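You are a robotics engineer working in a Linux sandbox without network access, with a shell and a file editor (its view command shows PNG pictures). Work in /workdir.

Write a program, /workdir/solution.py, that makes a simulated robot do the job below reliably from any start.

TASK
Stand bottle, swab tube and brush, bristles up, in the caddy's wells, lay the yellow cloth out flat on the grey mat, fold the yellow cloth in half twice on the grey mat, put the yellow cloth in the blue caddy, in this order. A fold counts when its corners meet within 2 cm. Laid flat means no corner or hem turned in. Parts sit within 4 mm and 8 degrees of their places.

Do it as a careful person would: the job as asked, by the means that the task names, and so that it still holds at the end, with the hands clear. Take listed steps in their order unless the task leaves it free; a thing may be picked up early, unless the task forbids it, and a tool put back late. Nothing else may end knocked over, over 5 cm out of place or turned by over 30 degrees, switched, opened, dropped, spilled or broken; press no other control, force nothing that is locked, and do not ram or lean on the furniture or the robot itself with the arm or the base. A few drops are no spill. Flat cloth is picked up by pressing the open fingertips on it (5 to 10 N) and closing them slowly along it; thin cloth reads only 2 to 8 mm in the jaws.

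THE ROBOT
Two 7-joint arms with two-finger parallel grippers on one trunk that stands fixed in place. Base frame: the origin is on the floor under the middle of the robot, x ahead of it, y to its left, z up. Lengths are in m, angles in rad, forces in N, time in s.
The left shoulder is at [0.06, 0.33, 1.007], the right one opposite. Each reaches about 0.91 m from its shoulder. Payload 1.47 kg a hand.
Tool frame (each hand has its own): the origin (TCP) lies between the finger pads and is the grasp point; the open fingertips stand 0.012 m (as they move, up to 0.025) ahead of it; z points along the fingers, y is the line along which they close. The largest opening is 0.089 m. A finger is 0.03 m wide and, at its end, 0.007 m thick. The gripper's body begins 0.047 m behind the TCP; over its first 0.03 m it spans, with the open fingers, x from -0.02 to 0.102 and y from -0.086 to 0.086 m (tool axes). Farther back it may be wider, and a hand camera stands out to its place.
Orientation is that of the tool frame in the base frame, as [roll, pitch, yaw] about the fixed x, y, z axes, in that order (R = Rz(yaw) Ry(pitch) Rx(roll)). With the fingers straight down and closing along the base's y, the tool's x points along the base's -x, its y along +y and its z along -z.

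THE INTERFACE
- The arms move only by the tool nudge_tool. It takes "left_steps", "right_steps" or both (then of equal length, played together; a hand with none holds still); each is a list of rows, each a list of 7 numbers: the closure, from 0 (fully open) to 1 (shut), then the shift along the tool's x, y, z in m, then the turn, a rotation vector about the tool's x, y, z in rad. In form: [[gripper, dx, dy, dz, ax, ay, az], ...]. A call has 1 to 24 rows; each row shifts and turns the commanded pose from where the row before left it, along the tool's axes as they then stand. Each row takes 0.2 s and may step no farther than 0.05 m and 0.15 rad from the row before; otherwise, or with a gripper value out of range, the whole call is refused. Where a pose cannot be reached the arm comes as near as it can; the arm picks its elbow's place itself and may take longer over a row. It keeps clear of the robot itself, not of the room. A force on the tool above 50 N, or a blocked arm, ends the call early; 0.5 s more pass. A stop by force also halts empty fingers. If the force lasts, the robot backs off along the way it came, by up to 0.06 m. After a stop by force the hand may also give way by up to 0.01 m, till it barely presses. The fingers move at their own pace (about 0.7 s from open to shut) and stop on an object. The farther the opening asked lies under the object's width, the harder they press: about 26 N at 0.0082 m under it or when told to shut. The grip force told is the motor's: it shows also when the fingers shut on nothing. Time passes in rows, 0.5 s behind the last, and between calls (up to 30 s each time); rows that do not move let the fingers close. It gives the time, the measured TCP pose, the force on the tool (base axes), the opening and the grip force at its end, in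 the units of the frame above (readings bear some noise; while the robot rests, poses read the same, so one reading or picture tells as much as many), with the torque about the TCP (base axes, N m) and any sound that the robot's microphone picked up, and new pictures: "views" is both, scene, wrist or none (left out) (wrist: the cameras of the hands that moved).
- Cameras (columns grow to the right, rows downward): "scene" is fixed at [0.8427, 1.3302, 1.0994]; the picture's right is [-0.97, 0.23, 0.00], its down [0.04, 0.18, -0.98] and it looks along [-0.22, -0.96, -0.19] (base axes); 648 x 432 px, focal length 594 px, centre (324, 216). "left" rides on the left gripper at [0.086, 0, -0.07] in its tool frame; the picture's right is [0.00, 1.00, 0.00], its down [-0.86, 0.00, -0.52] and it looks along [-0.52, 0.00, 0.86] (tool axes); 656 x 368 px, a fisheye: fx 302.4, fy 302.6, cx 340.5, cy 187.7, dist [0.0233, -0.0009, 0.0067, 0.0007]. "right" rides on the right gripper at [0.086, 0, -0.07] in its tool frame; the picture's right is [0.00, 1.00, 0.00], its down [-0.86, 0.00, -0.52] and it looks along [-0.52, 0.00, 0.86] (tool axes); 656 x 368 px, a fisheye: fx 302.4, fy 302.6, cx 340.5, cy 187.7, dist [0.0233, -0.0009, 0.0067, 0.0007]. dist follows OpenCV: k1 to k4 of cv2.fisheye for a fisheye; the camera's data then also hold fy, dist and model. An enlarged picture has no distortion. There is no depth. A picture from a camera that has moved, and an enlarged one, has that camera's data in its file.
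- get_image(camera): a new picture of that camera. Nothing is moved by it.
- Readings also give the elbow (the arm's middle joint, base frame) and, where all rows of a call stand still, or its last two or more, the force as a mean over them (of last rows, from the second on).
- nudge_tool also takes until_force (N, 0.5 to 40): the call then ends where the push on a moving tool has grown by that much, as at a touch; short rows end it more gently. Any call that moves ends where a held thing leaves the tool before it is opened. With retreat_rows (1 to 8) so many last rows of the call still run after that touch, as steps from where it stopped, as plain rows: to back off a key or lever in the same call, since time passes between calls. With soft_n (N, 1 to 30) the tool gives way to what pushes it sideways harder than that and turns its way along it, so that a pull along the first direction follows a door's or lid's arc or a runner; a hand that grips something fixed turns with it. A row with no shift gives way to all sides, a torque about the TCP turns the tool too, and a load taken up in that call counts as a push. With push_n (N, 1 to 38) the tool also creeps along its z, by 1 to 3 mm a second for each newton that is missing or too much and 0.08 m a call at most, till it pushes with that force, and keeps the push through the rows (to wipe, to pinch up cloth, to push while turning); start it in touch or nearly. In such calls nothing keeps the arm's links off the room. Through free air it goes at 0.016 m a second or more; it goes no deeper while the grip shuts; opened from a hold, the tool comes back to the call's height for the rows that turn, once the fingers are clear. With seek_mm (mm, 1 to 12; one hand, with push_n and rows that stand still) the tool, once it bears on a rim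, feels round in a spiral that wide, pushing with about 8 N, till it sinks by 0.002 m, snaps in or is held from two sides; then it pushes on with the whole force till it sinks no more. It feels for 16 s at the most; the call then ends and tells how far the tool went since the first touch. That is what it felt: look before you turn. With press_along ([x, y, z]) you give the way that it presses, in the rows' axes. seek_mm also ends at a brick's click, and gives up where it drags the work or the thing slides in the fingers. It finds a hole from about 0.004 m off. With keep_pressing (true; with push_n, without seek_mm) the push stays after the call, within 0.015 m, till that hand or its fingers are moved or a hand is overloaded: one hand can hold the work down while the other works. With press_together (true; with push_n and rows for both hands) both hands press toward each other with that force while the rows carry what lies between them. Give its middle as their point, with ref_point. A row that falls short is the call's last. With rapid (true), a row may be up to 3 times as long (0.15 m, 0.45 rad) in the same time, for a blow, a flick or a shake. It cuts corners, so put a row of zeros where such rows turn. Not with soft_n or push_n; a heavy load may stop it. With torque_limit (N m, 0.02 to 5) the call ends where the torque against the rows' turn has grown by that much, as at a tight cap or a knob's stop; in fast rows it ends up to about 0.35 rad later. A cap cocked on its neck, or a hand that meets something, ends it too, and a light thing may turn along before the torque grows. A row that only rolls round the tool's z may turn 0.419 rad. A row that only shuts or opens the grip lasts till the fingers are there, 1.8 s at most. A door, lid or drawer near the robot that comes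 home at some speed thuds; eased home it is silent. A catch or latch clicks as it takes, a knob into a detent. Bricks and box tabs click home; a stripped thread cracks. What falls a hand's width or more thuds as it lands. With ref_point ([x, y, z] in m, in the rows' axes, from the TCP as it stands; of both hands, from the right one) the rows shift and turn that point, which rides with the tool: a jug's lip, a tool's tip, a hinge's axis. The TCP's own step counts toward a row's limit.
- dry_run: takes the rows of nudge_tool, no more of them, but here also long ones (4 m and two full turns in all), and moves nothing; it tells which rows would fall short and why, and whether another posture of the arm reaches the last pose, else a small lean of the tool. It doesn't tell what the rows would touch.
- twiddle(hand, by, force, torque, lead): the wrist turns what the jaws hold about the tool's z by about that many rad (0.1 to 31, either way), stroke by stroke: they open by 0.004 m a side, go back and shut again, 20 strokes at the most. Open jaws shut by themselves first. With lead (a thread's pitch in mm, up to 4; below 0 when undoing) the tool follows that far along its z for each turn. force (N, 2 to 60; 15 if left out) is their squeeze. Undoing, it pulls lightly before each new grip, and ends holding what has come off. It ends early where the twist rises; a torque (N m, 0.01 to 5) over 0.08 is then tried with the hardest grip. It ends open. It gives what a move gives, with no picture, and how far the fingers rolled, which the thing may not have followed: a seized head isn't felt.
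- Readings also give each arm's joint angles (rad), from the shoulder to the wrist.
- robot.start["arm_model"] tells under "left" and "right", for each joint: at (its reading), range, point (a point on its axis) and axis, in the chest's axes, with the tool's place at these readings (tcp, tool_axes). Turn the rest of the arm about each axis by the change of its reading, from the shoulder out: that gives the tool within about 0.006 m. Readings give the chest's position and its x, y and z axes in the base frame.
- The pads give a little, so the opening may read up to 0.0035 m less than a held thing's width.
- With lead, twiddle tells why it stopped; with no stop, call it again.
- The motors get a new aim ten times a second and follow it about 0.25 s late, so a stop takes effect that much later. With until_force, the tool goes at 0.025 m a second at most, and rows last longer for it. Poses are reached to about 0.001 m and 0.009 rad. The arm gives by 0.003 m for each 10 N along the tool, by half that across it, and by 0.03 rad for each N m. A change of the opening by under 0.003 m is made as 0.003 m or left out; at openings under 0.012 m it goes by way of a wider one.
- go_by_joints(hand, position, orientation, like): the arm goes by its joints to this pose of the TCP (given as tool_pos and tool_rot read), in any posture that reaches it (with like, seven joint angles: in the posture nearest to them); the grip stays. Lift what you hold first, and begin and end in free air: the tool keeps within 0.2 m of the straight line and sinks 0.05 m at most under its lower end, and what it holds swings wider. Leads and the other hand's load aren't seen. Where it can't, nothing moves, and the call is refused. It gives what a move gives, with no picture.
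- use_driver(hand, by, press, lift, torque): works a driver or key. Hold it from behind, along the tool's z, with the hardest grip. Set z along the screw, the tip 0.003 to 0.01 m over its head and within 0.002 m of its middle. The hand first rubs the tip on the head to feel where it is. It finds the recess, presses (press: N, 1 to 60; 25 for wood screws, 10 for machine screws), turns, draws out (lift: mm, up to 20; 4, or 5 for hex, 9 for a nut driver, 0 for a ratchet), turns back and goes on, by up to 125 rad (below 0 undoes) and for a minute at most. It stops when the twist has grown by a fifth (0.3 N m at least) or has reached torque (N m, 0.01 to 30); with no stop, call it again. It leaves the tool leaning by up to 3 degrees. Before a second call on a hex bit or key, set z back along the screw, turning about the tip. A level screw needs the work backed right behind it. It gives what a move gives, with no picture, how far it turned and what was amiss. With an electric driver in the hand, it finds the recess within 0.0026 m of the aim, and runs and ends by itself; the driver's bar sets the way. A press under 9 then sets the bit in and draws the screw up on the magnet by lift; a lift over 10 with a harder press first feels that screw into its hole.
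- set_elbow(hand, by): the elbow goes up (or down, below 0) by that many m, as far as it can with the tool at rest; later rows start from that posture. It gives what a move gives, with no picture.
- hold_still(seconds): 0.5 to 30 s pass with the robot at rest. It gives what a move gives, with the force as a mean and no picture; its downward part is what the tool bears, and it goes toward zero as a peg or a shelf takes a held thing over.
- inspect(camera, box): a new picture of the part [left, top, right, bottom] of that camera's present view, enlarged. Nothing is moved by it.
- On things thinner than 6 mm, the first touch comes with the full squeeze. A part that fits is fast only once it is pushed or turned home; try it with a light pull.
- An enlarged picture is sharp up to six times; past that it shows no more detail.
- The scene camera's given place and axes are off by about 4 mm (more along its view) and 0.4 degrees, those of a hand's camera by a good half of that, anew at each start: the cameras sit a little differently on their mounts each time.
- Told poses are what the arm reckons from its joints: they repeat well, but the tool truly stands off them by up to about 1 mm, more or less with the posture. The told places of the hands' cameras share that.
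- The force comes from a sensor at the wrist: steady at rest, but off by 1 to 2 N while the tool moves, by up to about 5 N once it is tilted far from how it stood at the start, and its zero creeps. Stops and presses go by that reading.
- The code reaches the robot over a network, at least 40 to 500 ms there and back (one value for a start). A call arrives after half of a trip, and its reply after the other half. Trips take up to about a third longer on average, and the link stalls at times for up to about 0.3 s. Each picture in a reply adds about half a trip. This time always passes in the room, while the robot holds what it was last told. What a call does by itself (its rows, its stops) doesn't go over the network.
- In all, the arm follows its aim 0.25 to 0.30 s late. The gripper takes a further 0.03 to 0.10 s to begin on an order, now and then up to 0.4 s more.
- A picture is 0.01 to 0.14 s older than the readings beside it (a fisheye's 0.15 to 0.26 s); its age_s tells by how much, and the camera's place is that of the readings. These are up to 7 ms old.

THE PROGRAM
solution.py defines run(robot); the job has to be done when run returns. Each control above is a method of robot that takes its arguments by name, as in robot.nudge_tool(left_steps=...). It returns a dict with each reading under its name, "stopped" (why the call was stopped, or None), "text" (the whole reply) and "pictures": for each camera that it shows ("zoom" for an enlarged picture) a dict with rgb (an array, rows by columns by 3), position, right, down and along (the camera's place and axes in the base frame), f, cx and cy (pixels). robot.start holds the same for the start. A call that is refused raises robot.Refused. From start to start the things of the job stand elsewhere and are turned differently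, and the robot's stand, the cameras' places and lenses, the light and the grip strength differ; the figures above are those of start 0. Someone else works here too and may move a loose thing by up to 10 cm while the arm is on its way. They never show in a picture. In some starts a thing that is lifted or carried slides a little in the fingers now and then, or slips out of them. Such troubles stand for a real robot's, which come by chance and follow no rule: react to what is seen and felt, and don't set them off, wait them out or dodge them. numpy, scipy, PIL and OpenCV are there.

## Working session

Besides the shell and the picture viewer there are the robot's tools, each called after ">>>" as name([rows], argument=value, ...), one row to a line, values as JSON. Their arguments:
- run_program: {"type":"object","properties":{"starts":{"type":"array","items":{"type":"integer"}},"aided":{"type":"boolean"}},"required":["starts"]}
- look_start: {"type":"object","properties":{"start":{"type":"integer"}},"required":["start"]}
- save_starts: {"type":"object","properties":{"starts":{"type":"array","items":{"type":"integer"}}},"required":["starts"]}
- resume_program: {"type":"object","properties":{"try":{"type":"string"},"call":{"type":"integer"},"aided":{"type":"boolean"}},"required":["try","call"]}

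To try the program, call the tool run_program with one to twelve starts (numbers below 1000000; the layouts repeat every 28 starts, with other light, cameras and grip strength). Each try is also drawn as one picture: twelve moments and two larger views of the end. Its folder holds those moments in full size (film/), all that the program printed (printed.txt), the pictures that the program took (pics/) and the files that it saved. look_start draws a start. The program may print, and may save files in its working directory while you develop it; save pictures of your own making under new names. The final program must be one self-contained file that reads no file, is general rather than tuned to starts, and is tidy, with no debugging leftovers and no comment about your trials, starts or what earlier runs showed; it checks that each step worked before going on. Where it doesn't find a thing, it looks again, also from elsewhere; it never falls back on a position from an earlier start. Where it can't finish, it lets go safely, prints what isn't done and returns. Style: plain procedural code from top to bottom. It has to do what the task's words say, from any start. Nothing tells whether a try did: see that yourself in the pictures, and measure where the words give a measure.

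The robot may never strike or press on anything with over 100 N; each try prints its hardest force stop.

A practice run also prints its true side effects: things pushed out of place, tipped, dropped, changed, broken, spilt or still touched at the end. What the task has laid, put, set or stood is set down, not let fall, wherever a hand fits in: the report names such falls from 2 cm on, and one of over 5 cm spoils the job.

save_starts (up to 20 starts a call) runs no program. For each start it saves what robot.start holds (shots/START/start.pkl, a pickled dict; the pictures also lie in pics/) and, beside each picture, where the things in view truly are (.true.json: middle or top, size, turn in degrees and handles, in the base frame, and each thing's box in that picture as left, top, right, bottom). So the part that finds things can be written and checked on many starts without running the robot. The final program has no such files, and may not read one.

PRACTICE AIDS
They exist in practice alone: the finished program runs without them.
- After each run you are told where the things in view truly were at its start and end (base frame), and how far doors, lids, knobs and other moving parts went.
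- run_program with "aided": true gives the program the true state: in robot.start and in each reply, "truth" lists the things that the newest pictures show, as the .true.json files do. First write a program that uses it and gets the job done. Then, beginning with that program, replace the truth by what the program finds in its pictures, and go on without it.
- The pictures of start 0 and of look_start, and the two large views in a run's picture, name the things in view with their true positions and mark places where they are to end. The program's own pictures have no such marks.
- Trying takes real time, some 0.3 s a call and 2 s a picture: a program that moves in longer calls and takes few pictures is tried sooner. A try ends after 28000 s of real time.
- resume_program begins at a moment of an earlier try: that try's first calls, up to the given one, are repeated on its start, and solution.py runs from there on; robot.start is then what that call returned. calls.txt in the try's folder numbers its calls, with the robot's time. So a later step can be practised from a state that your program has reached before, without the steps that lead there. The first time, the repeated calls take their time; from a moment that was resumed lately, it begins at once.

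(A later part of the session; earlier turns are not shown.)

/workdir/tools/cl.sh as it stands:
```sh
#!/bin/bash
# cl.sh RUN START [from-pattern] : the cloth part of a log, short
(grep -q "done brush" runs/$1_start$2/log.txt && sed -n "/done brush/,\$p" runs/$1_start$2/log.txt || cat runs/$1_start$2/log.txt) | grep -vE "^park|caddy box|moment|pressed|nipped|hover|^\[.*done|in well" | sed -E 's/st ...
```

```bash
cd /workdir; for s in 2 5 11 15 20 21; do echo "== $s"; bash tools/cl.sh 075 $s 190; done
```

```text
== 2
 @01o [[787,468,1],[857,396,29],[834,377,44],[643,454,1]] {12: 33}
LOOK folds 0 area 0.270 t=13
 tips [(([.640, .454]), 1.1, c3:3)]
 grabbed left [0.715 0.434] w 2.4
 @02h [[706,108,372],[652,26,337],[620,20,416],[644,79,459]] 
 watch right 1 [0.318, -0.307, 0.173, 2.391, 1.571, 0.344, 1.433]
 @03h [[707,108,373],[652,27,337],[620,21,416],[644,79,459]] 
 watch right 0 [0.201, -0.072, -0.04, 2.142, 1.302, 0.895, 1.302]
 @04h [[707,108,373],[653,26,337],[620,20,416],[643,80,459]] 
 watch right 1 [0.099, 0.342, -0.099, 1.606, 1.136, 1.386, 1.244]
 tips []
 @05h [[709,31,367],[618,23,330],[592,50,406],[657,65,457]] 
 watch right 1 [0.099, 0.34, -0.099, 1.607, 1.138, 1.384, 1.244]
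 @06h [[710,32,368],[619,24,330],[592,50,406],[657,65,458]] 
 watch right 1 [0.204, -0.073, -0.047, 2.147, 1.314, 0.904, 1.295]
 @07h [[710,32,368],[619,24,329],[593,50,406],[657,65,457]] 
 watch right 1 [0.326, -0.304, 0.164, 2.389, 1.564, 0.346, 1.431]
 tips [(([.623, .021, 1.0755]), .000)]
 tips [(([.622, .018, 1.0753]), .000), (([.622, .019, 1.0754]), .000)]
 lowest [.622 .018 1.0753] c1:9 [([27.0, -29.0, 20.0], .004), ([-0.0, 33.0, 34.0], .007)]
 askew 0.78 turn -0.6
 taken right w 2.8 1 [0.23, 0.431, -0.045, 1.698, 1.7, 1.398, 1.002] c1:36
 @handed [[658,88,3],[644,20,229],[636,155,10],[618,164,65]] {23: 59}
[94.7] handed l p=[.630 .180 .916] w=.002| r p=[ .613 -.001 .967] w=.002
[0.85, 0.3, -0.251, 1.881, 2.367, 0.054, -2.302]
 @08h [[699,86,307],[645,70,559],[696,57,284],[606,8,178]] {02: 37}
 watch left 0 [0.134, -0.162, -0.037, 2.588, 1.841, 0.667, 0.801]
 @09h [[698,86,307],[645,70,559],[694,57,284],[604,10,178]] {02: 37}
 watch left 1 [0.012, 0.152, -0.166, 2.232, 1.368, 1.089, 0.871]
 @10h [[699,85,307],[645,70,560],[696,56,284],[604,8,178]] {02: 37}
 watch left 1 [-0.07, 0.532, -0.164, 1.682, 1.126, 1.463, 0.897]
 tips [(([0.6 , .012, .931]), .005)]
 @11h [[699,40,307],[646,60,560],[678,18,284],[576,36,178]] {02: 38}
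 watch left 1 [-0.072, 0.538, -0.162, 1.679, 1.129, 1.468, 0.901]
 @12h [[700,40,307],[646,60,560],[679,18,284],[576,35,178]] {02: 38}
 watch left 1 [0.009, 0.15, -0.162, 2.236, 1.367, 1.089, 0.867]
 @13h [[699,40,307],[646,60,560],[679,18,284],[576,36,178]] {02: 38}
 watch left 0 [0.133, -0.159, -0.037, 2.587, 1.84, 0.67, 0.805]
 tips []
 @14h [[696,25,308],[645,54,561],[682,19,284],[575,44,176]] {02: 28}
 watch left 0 [0.133, -0.159, -0.037, 2.588, 1.854, 0.672, 0.782]
 @15h [[691,23,306],[645,54,561],[675,19,283],[579,46,176]] {02: 28}
 watch left 1 [0.014, 0.145, -0.164, 2.243, 1.374, 1.082, 0.867]
 @16h [[693,22,307],[645,54,561],[678,18,283],[577,43,176]] {02: 29}
 watch left 1 [-0.073, 0.536, -0.162, 1.679, 1.131, 1.466, 0.904]
 tips []
 @17h [[695,27,307],[645,54,560],[680,22,283],[580,39,176]] {02: 29}
 watch left 1 [-0.07, 0.525, -0.164, 1.691, 1.129, 1.456, 0.899]
 @18h [[696,27,307],[645,54,560],[681,22,283],[582,40,176]] {02: 29}
 watch left 1 [0.005, 0.159, -0.162, 2.225, 1.365, 1.1, 0.862]
 @19h [[695,26,307],[645,54,560],[681,21,283],[580,41,176]] {02: 28}
 watch left 1 [0.133, -0.164, -0.035, 2.592, 1.855, 0.668, 0.792]
 tips []
 @20h [[695,27,306],[646,55,560],[679,23,283],[583,43,176]] {02: 28}
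 watch left 0 [0.134, -0.164, -0.033, 2.588, 1.841, 0.661, 0.808]
 @21h [[695,26,307],[646,55,561],[681,22,283],[581,42,176]] {02: 28}
 watch left 1 [0.012, 0.152, -0.164, 2.232, 1.368, 1.086, 0.864]
 @22h [[695,26,307],[645,55,561],[680,22,283],[580,42,176]] {02: 29}
 watch left 1 [-0.037, 0.536, -0.211, 1.681, 1.145, 1.482, 0.894]
 tips []
 @23o [[668,149,3],[668,264,2],[691,86,5],[637,19,12]] {02: 67}
LOOK folds 0 area 0.280 t=163
 tips []
TROUBLE dev limit
real 585.6512982845306 162.9
== 5
 @01o [[784,443,1],[841,381,17],[837,345,27],[653,420,1]] {12: 38}
LOOK folds 0 area 0.291 t=13
 tips [(([.844, .336]), 4.4, c2:11), (([.629, .425]), 2.3, c3:24)]
 grabbed left [0.707 0.408] w 3.1
 @02h [[733,69,408],[673,12,292],[676,47,382],[627,76,456]] {02: 66}
 watch right 1 [0.328, -0.323, 0.164, 2.407, 1.567, 0.349, 1.44]
 @03h [[734,68,408],[673,13,292],[676,48,382],[628,77,456]] {02: 67}
 watch right 1 [0.215, -0.089, -0.051, 2.157, 1.297, 0.89, 1.309]
 @04h [[734,69,408],[673,14,292],[676,49,382],[628,77,456]] {02: 67}
 watch right 0 [0.11, 0.326, -0.115, 1.63, 1.145, 1.391, 1.229]
 tips []
 @05h [[718,9,401],[631,-1,286],[655,18,377],[638,86,459]] {02: 68}
 watch right 0 [0.112, 0.325, -0.115, 1.628, 1.138, 1.388, 1.237]
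 @06h [[718,8,401],[630,-1,286],[654,17,376],[638,86,459]] {02: 69}
 watch right 0 [0.222, -0.084, -0.059, 2.155, 1.306, 0.899, 1.306]
 @07h [[718,9,401],[630,-1,286],[654,17,376],[637,86,459]] {02: 69}
 watch right 1 [0.342, -0.319, 0.154, 2.405, 1.585, 0.34, 1.419]
 tips [(([.630, .012, 1.0341]), .006)]
 @08h [[640,-31,382],[599,11,280],[632,14,372],[645,90,460]] {02: 47}
 watch right 1 [0.344, -0.321, 0.154, 2.407, 1.585, 0.34, 1.419]
 @09h [[639,-30,382],[601,11,280],[633,14,372],[644,90,460]] {02: 46}
 watch right 1 [0.225, -0.087, -0.065, 2.154, 1.29, 0.894, 1.314]
 @10h [[639,-30,382],[601,11,279],[633,14,372],[645,90,460]] {02: 46}
 watch right 1 [0.12, 0.321, -0.127, 1.639, 1.154, 1.386, 1.229]
 tips [(([.599, .014, 1.0243]), .001)]
 tips [(([.599, .015, 1.0245]), 0.001)]
 lowest [.599 .015 1.0245] c1:7 [([29.0, 13.0, 28.0], .003), ([-9.0, 34.0, 28.0], .000)]
 askew 1.44 turn -0.9
 @11h [[729,56,389],[677,-9,294],[680,37,381],[608,57,455]] {02: 53}
 watch right 0 [0.122, 0.321, -0.127, 1.625, 1.143, 1.391, 1.248]
 @12h [[729,56,389],[677,-9,294],[680,37,381],[608,56,454]] {02: 53}
 watch right 1 [0.234, -0.093, -0.068, 2.152, 1.286, 0.894, 1.314]
 @13h [[729,56,389],[677,-9,294],[680,37,381],[608,56,455]] {02: 53}
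 watch right 1 [0.349, -0.328, 0.143, 2.402, 1.546, 0.349, 1.459]
 tips [(([.663, .003, 1.0572]), .007)]
 @14h [[723,19,396],[654,-5,292],[672,29,383],[623,73,456]] {02: 54}
 watch right 0 [0.351, -0.328, 0.147, 2.403, 1.557, 0.337, 1.456]
 @15h [[724,20,396],[654,-3,291],[673,30,383],[623,74,456]] {02: 54}
 watch right 0 [0.237, -0.089, -0.075, 2.145, 1.281, 0.901, 1.321]
 @16h [[724,20,396],[654,-2,291],[673,31,382],[623,74,456]] {02: 54}
 watch right 0 [0.131, 0.319, -0.14, 1.627, 1.147, 1.393, 1.244]
 tips []
 @17o [[746,67,3],[674,12,7],[694,67,29],[620,237,6]] {02: 58, 12: 63}
LOOK folds 0 area 0.277 t=100
 tips [(([0.75 , .069]), 2.8, c0:5)]
TROUBLE dev limit
real 397.22955346107483 100.3
== 11
 @01o [[803,418,1],[856,328,1],[830,313,6],[647,420,1]] {12: 30}
LOOK folds 0 area 0.278 t=14
 tips [(([.759, .289]), 5.0, c2:74)]
 grabbed left [0.713 0.39 ] w 2.8
 @02h [[623,74,378],[686,30,333],[627,17,409],[651,78,468]] {02: 65}
 watch right 1 [0.29, -0.319, 0.194, 2.403, 1.595, 0.358, 1.412]
 @03h [[624,73,378],[686,30,333],[627,17,409],[652,78,468]] {02: 64}
 watch right 1 [0.175, -0.084, -0.019, 2.152, 1.302, 0.902, 1.306]
 @04h [[623,73,378],[686,30,333],[627,17,409],[652,78,468]] {02: 64}
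 watch right 1 [0.079, 0.328, -0.077, 1.627, 1.133, 1.381, 1.243]
 tips [(([.643, .016, 1.0982]), .002), (([.645, .017, 1.0988]), .003), (([.650, .048, 1.1071]), .005), (([.652, .050, 1.1079]), .005)]
 tips []
 @05h [[634,80,376],[667,10,329],[608,34,404],[670,72,470]] {02: 60}
 watch right 1 [0.079, 0.326, -0.077, 1.628, 1.136, 1.375, 1.236]
 @06h [[633,81,376],[667,9,329],[608,35,404],[670,72,470]] {02: 59}
 watch right 1 [0.18, -0.079, -0.026, 2.149, 1.3, 0.909, 1.297]
 @07h [[633,80,376],[667,9,329],[608,35,404],[670,72,470]] {02: 59}
 watch right 0 [0.353, -0.318, 0.143, 2.402, 1.555, 0.337, 1.449]
 tips []
 @08h [[636,78,371],[646,2,323],[599,47,400],[670,61,468]] {02: 56}
 watch right 0 [0.356, -0.319, 0.141, 2.403, 1.578, 0.333, 1.422]
 @09h [[637,79,371],[645,3,323],[599,47,400],[670,61,468]] {02: 58}
 watch right 1 [0.237, -0.08, -0.08, 2.149, 1.293, 0.904, 1.307]
 @10h [[636,78,371],[646,3,323],[599,47,400],[670,60,468]] {02: 56}
 watch right 1 [0.131, 0.33, -0.14, 1.625, 1.152, 1.391, 1.236]
 tips [(([.645, .001, 1.0672]), .002)]
 tips [(([.645, .001, 1.0674]), 0.002)]
 lowest [.645 .001 1.0674] c1:5 [([43.0, 13.0, 34.0], 0.006), ([-13.0, 19.0, 28.0], 0.002)]
 askew -1.31 turn -0.9
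 @11h [[612,70,374],[678,43,328],[628,6,414],[642,74,460]] 
 watch right 1 [0.122, 0.309, -0.14, 1.534, 1.124, 1.447, 1.33]
 @12h [[612,69,374],[678,43,328],[628,6,414],[641,74,460]] 
 watch right 1 [0.234, -0.127, -0.079, 2.086, 1.216, 0.932, 1.435]
 @13h [[612,69,375],[678,43,329],[629,6,414],[642,74,460]] 
 watch right 1 [0.314, -0.38, 0.159, 2.367, 1.337, 0.379, 1.684]
 tips []
 @14h [[626,80,377],[680,23,331],[615,27,408],[661,79,468]] {02: 62}
 watch right 1 [0.314, -0.377, 0.161, 2.365, 1.339, 0.377, 1.682]
 @15h [[627,81,377],[681,24,331],[615,27,407],[662,79,468]] {02: 63}
 watch right 1 [0.237, -0.12, -0.086, 2.077, 1.208, 0.942, 1.442]
 @16h [[627,81,377],[681,25,331],[615,27,408],[662,79,468]] {02: 63}
 watch right 1 [0.136, 0.311, -0.155, 1.531, 1.126, 1.452, 1.333]
 tips []
 @17o [[686,158,13],[731,46,3],[640,114,3],[667,175,5]] {02: 64, 03: 27, 23: 67}
LOOK folds 0 area 0.264 t=115
 tips []
TROUBLE dev limit
real 426.9418570995331 115.2
== 15
 @01o [[828,393,1],[864,334,18],[840,307,27],[660,429,1]] {12: 37}
LOOK folds 0 area 0.309 t=12
 tips [(([.654, 0.435 ]), 2.6, c3:8)]
 grabbed left [0.731 0.387] w 6.4
 @02h [[639,20,317],[680,40,303],[630,21,402],[604,109,438]] {01: 48}
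 watch right 1 [0.342, -0.319, 0.161, 2.405, 1.593, 0.333, 1.417]
 @03h [[639,19,317],[680,40,303],[631,22,402],[604,109,438]] {01: 48}
 watch right 1 [0.225, -0.086, -0.058, 2.154, 1.295, 0.894, 1.312]
 @04h [[639,20,317],[680,40,303],[631,22,402],[604,109,438]] {01: 48}
 watch right 1 [0.12, 0.326, -0.122, 1.63, 1.148, 1.382, 1.232]
 tips [(([.642, .004, 1.0542]), .008), (([.638, .007, 1.0544]), .008)]
 @05h [[632,21,316],[678,32,302],[624,20,397],[606,103,430]] {01: 49}
 watch right 1 [0.119, 0.328, -0.12, 1.63, 1.15, 1.386, 1.237]
 @06h [[633,20,316],[679,32,302],[625,20,397],[605,103,430]] {01: 50}
 watch right 1 [0.23, -0.086, -0.066, 2.152, 1.29, 0.897, 1.314]
 @07h [[633,21,315],[679,32,302],[625,20,397],[606,104,430]] {01: 49}
 watch right 1 [0.358, -0.316, 0.15, 2.403, 1.604, 0.33, 1.4]
 tips [(([.632, .008, 1.0573]), .002)]
 tips [(([.634, .010, 1.058 ]), .002)]
 lowest [.634 .010 1.058 ] c0:11 [([25.0, 14.0, 31.0], .002), ([-0.0, 35.0, 33.0], .003)]
 askew 1.27 turn -0.6
 @08h [[663,36,309],[682,73,297],[650,26,402],[581,53,429]] {01: 43}
 watch right 1 [0.325, -0.368, 0.159, 2.375, 1.363, 0.368, 1.658]
 @09h [[664,36,309],[681,73,297],[650,26,402],[581,53,430]] {01: 42}
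 watch right 0 [0.244, -0.122, -0.082, 2.103, 1.227, 0.92, 1.417]
 @10h [[664,36,309],[681,74,297],[650,27,402],[581,54,430]] {01: 43}
 watch right 0 [0.14, 0.305, -0.152, 1.564, 1.136, 1.429, 1.307]
 tips [(([.679, .070, 1.0417]), .000)]
 tips [(([.679, .070, 1.0417]), .000)]
 lowest [.679 .070 1.0417] c1:6 [([3.0, -6.0, 25.0], .001), ([-27.0, 26.0, 26.0], 0.001)]
 askew 1.13 turn 0.9
 @11h [[652,13,318],[686,47,306],[634,21,401],[599,97,429]] {01: 50}
 watch right 0 [0.14, 0.311, -0.148, 1.597, 1.143, 1.41, 1.274]
 @12h [[652,13,318],[687,46,306],[633,20,401],[598,97,429]] {01: 50}
 watch right 1 [0.251, -0.105, -0.091, 2.122, 1.253, 0.916, 1.368]
 @13h [[651,13,318],[687,45,306],[633,20,401],[598,97,429]] {01: 50}
 watch right 1 [0.361, -0.347, 0.141, 2.388, 1.471, 0.335, 1.546]
 tips [(([.655, .018, 1.058 ]), .006)]
 @14h [[637,18,313],[672,27,300],[624,22,394],[610,111,431]] {01: 38}
 watch right 1 [0.354, -0.346, 0.143, 2.386, 1.433, 0.342, 1.585]
 @15h [[637,19,313],[672,28,300],[625,22,394],[611,111,431]] {01: 38}
 watch right 1 [0.258, -0.105, -0.096, 2.124, 1.255, 0.913, 1.361]
 @16h [[637,19,313],[672,28,300],[625,22,394],[611,112,431]] {01: 38}
 watch right 0 [0.152, 0.309, -0.162, 1.602, 1.15, 1.41, 1.276]
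 tips []
 @17o [[675,72,3],[722,81,5],[649,109,14],[610,161,6]] {01: 48, 02: 47, 23: 65}
LOOK folds 0 area 0.231 t=110
 tips [(([0.754 , .080]), 3.6, c1:32), (([.754, .197]), 3.4, c1:121), (([.619, .255]), 4.4, c3:95)]
TROUBLE dev limit
real 385.5925667285919 109.7
== 20
 @01o [[779,406,1],[839,322,19],[807,309,8],[627,417,1]] {12: 36}
LOOK folds 0 area 0.278 t=12
 tips []
 grabbed left [0.694 0.365] w 2.7
 @02h [[673,106,323],[668,0,360],[662,12,468],[645,41,419]] {23: 59}
 watch right 1 [0.283, -0.318, 0.206, 2.4, 1.599, 0.351, 1.414]
 @03h [[673,106,323],[667,0,360],[662,12,468],[644,41,420]] {23: 59}
 watch right 1 [0.166, -0.077, -0.009, 2.143, 1.295, 0.906, 1.307]
 @04h [[672,105,323],[668,0,360],[661,12,468],[645,41,419]] {23: 59}
 watch right 1 [0.072, 0.333, -0.066, 1.62, 1.129, 1.379, 1.248]
 tips [(([.672, .100, 1.0665]), .000)]
 tips [(([.672, .102, 1.0665]), .000)]
 lowest [.672 .102 1.0665] c0:5 [([6.0, -25.0, 23.0], .000), ([-22.0, -6.0, 23.0], .001)]
 askew 1.36 turn 0.0
 @05h [[698,69,322],[618,4,352],[619,8,447],[623,51,418]] {23: 52}
 watch right 1 [0.066, 0.304, -0.066, 1.541, 1.11, 1.424, 1.333]
 @06h [[698,68,322],[617,3,352],[619,8,447],[623,52,418]] {23: 53}
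 watch right 0 [0.162, -0.117, -0.014, 2.077, 1.218, 0.949, 1.436]
 @07h [[698,68,322],[617,4,352],[618,8,447],[623,51,418]] {23: 52}
 watch right 1 [0.309, -0.375, 0.168, 2.363, 1.344, 0.374, 1.681]
 tips [(([.687, .056, 1.0753]), .009)]
 @08h [[698,68,322],[617,4,352],[619,8,447],[623,51,418]] {23: 52}
 watch right 1 [0.307, -0.375, 0.168, 2.363, 1.344, 0.374, 1.681]
 @09h [[697,68,322],[617,5,352],[619,8,447],[623,51,418]] {23: 52}
 watch right 1 [0.234, -0.119, -0.075, 2.079, 1.211, 0.934, 1.433]
 @10h [[698,69,322],[617,5,352],[619,8,447],[623,52,418]] {23: 53}
 watch right 1 [0.129, 0.311, -0.147, 1.538, 1.129, 1.443, 1.332]
 tips [(([.684, .052, 1.0752]), .008)]
 @11h [[698,68,322],[617,5,353],[619,8,447],[623,51,418]] {23: 52}
 watch right 1 [0.131, 0.305, -0.147, 1.541, 1.129, 1.442, 1.333]
 @12h [[699,68,323],[618,3,352],[619,7,447],[624,51,418]] {23: 53}
 watch right 0 [0.241, -0.117, -0.089, 2.08, 1.223, 0.942, 1.424]
 @13h [[698,68,322],[617,4,352],[619,8,447],[623,51,418]] {23: 52}
 watch right 1 [0.325, -0.374, 0.159, 2.365, 1.335, 0.363, 1.684]
 tips [(([.684, .054, 1.0759]), .008)]
 @14h [[698,68,322],[617,4,352],[619,8,447],[623,51,418]] {23: 52}
 watch right 1 [0.321, -0.374, 0.154, 2.361, 1.333, 0.375, 1.689]
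 @15h [[698,68,322],[618,5,352],[619,8,447],[623,51,418]] {23: 52}
 watch right 0 [0.248, -0.117, -0.094, 2.075, 1.204, 0.942, 1.438]
 @16h [[697,69,322],[617,5,353],[619,8,447],[623,51,418]] {23: 52}
 watch right 1 [0.143, 0.305, -0.161, 1.545, 1.136, 1.438, 1.326]
 tips [(([.684, .052, 1.0759]), .008)]
 @17o [[702,137,3],[655,55,7],[696,114,35],[619,134,21]] {02: 40}
LOOK folds 0 area 0.209 t=97
 tips [(([.657, .057]), 3.3, c1:3), (([.759, 0.091 ]), 4.2, c2:68), (([.761, .174]), 2.8, c0:70)]
TROUBLE dev limit
real 362.7300703525543 96.7
== 21
 @01o [[780,403,1],[832,339,13],[798,313,46],[642,447,1]] {12: 54}
LOOK folds 0 area 0.257 t=15
 tips [(([.636, .446]), 3.4, c3:5)]
 grabbed left [0.716 0.372] w 3.5
 @02h [[690,74,286],[642,24,341],[678,4,476],[577,33,411]] 
 watch right 1 [0.305, -0.316, 0.19, 2.398, 1.59, 0.354, 1.426]
 @03h [[690,74,286],[642,24,341],[678,4,476],[577,33,411]] 
 watch right 1 [0.188, -0.084, -0.021, 2.152, 1.302, 0.885, 1.311]
 @04h [[691,75,286],[643,24,341],[678,4,475],[578,33,411]] 
 watch right 1 [0.089, 0.332, -0.082, 1.62, 1.136, 1.375, 1.239]
 tips [(([.690, .070, 1.032 ]), .000)]
 tips [(([.690, .070, 1.0318]), .000)]
 lowest [.690 .070 1.0318] c0:7 [([15.0, -27.0, 24.0], .000), ([-28.0, -1.0, 25.0], .000)]
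 askew 1.41 turn 0.0
 @05h [[682,66,281],[615,53,332],[618,4,456],[575,84,413]] 
 watch right 0 [0.087, 0.323, -0.082, 1.604, 1.131, 1.386, 1.262]
 @06h [[681,66,281],[615,53,332],[618,4,456],[574,84,413]] 
 watch right 1 [0.192, -0.091, -0.028, 2.131, 1.278, 0.908, 1.347]
 @07h [[681,66,281],[615,53,332],[618,4,456],[575,84,413]] 
 watch right 1 [0.307, -0.328, 0.187, 2.388, 1.52, 0.353, 1.496]
 tips []
 @08h [[681,67,280],[615,54,332],[618,5,455],[575,85,413]] 
 watch right 1 [0.307, -0.332, 0.187, 2.391, 1.52, 0.353, 1.496]
 @09h [[682,67,280],[615,54,332],[618,5,455],[575,84,414]] 
 watch right 0 [0.199, -0.094, -0.031, 2.136, 1.283, 0.895, 1.342]
 @10h [[682,67,280],[615,53,332],[618,5,455],[575,84,413]] 
 watch right 1 [0.098, 0.325, -0.096, 1.604, 1.136, 1.393, 1.265]
 tips []
 @11h [[682,65,281],[616,52,332],[619,4,456],[575,84,413]] 
 watch right 1 [0.098, 0.326, -0.096, 1.6, 1.136, 1.393, 1.265]
 @12h [[682,65,281],[615,52,332],[619,4,456],[575,84,413]] 
 watch right 0 [0.204, -0.091, -0.04, 2.133, 1.283, 0.904, 1.333]
 @13h [[682,66,281],[616,52,332],[619,4,456],[575,84,413]] 
 watch right 0 [0.368, -0.326, 0.133, 2.388, 1.508, 0.335, 1.494]
 tips []
 @14h [[682,65,281],[615,52,332],[618,4,456],[575,84,413]] 
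 watch right 1 [0.367, -0.326, 0.136, 2.389, 1.499, 0.328, 1.515]
 @15h [[682,65,281],[615,52,332],[618,4,456],[575,84,413]] 
 watch right 1 [0.26, -0.096, -0.091, 2.136, 1.278, 0.894, 1.342]
 @16h [[682,65,281],[615,52,332],[618,4,456],[575,84,413]] 
 watch right 1 [0.148, 0.328, -0.157, 1.597, 1.152, 1.407, 1.26]
 tips []
 @17o [[686,125,3],[620,59,48],[704,137,25],[582,111,20]] {02: 31}
LOOK folds 0 area 0.187 t=110
 tips []
TROUBLE dev limit
real 402.2098197937012 110.5
```

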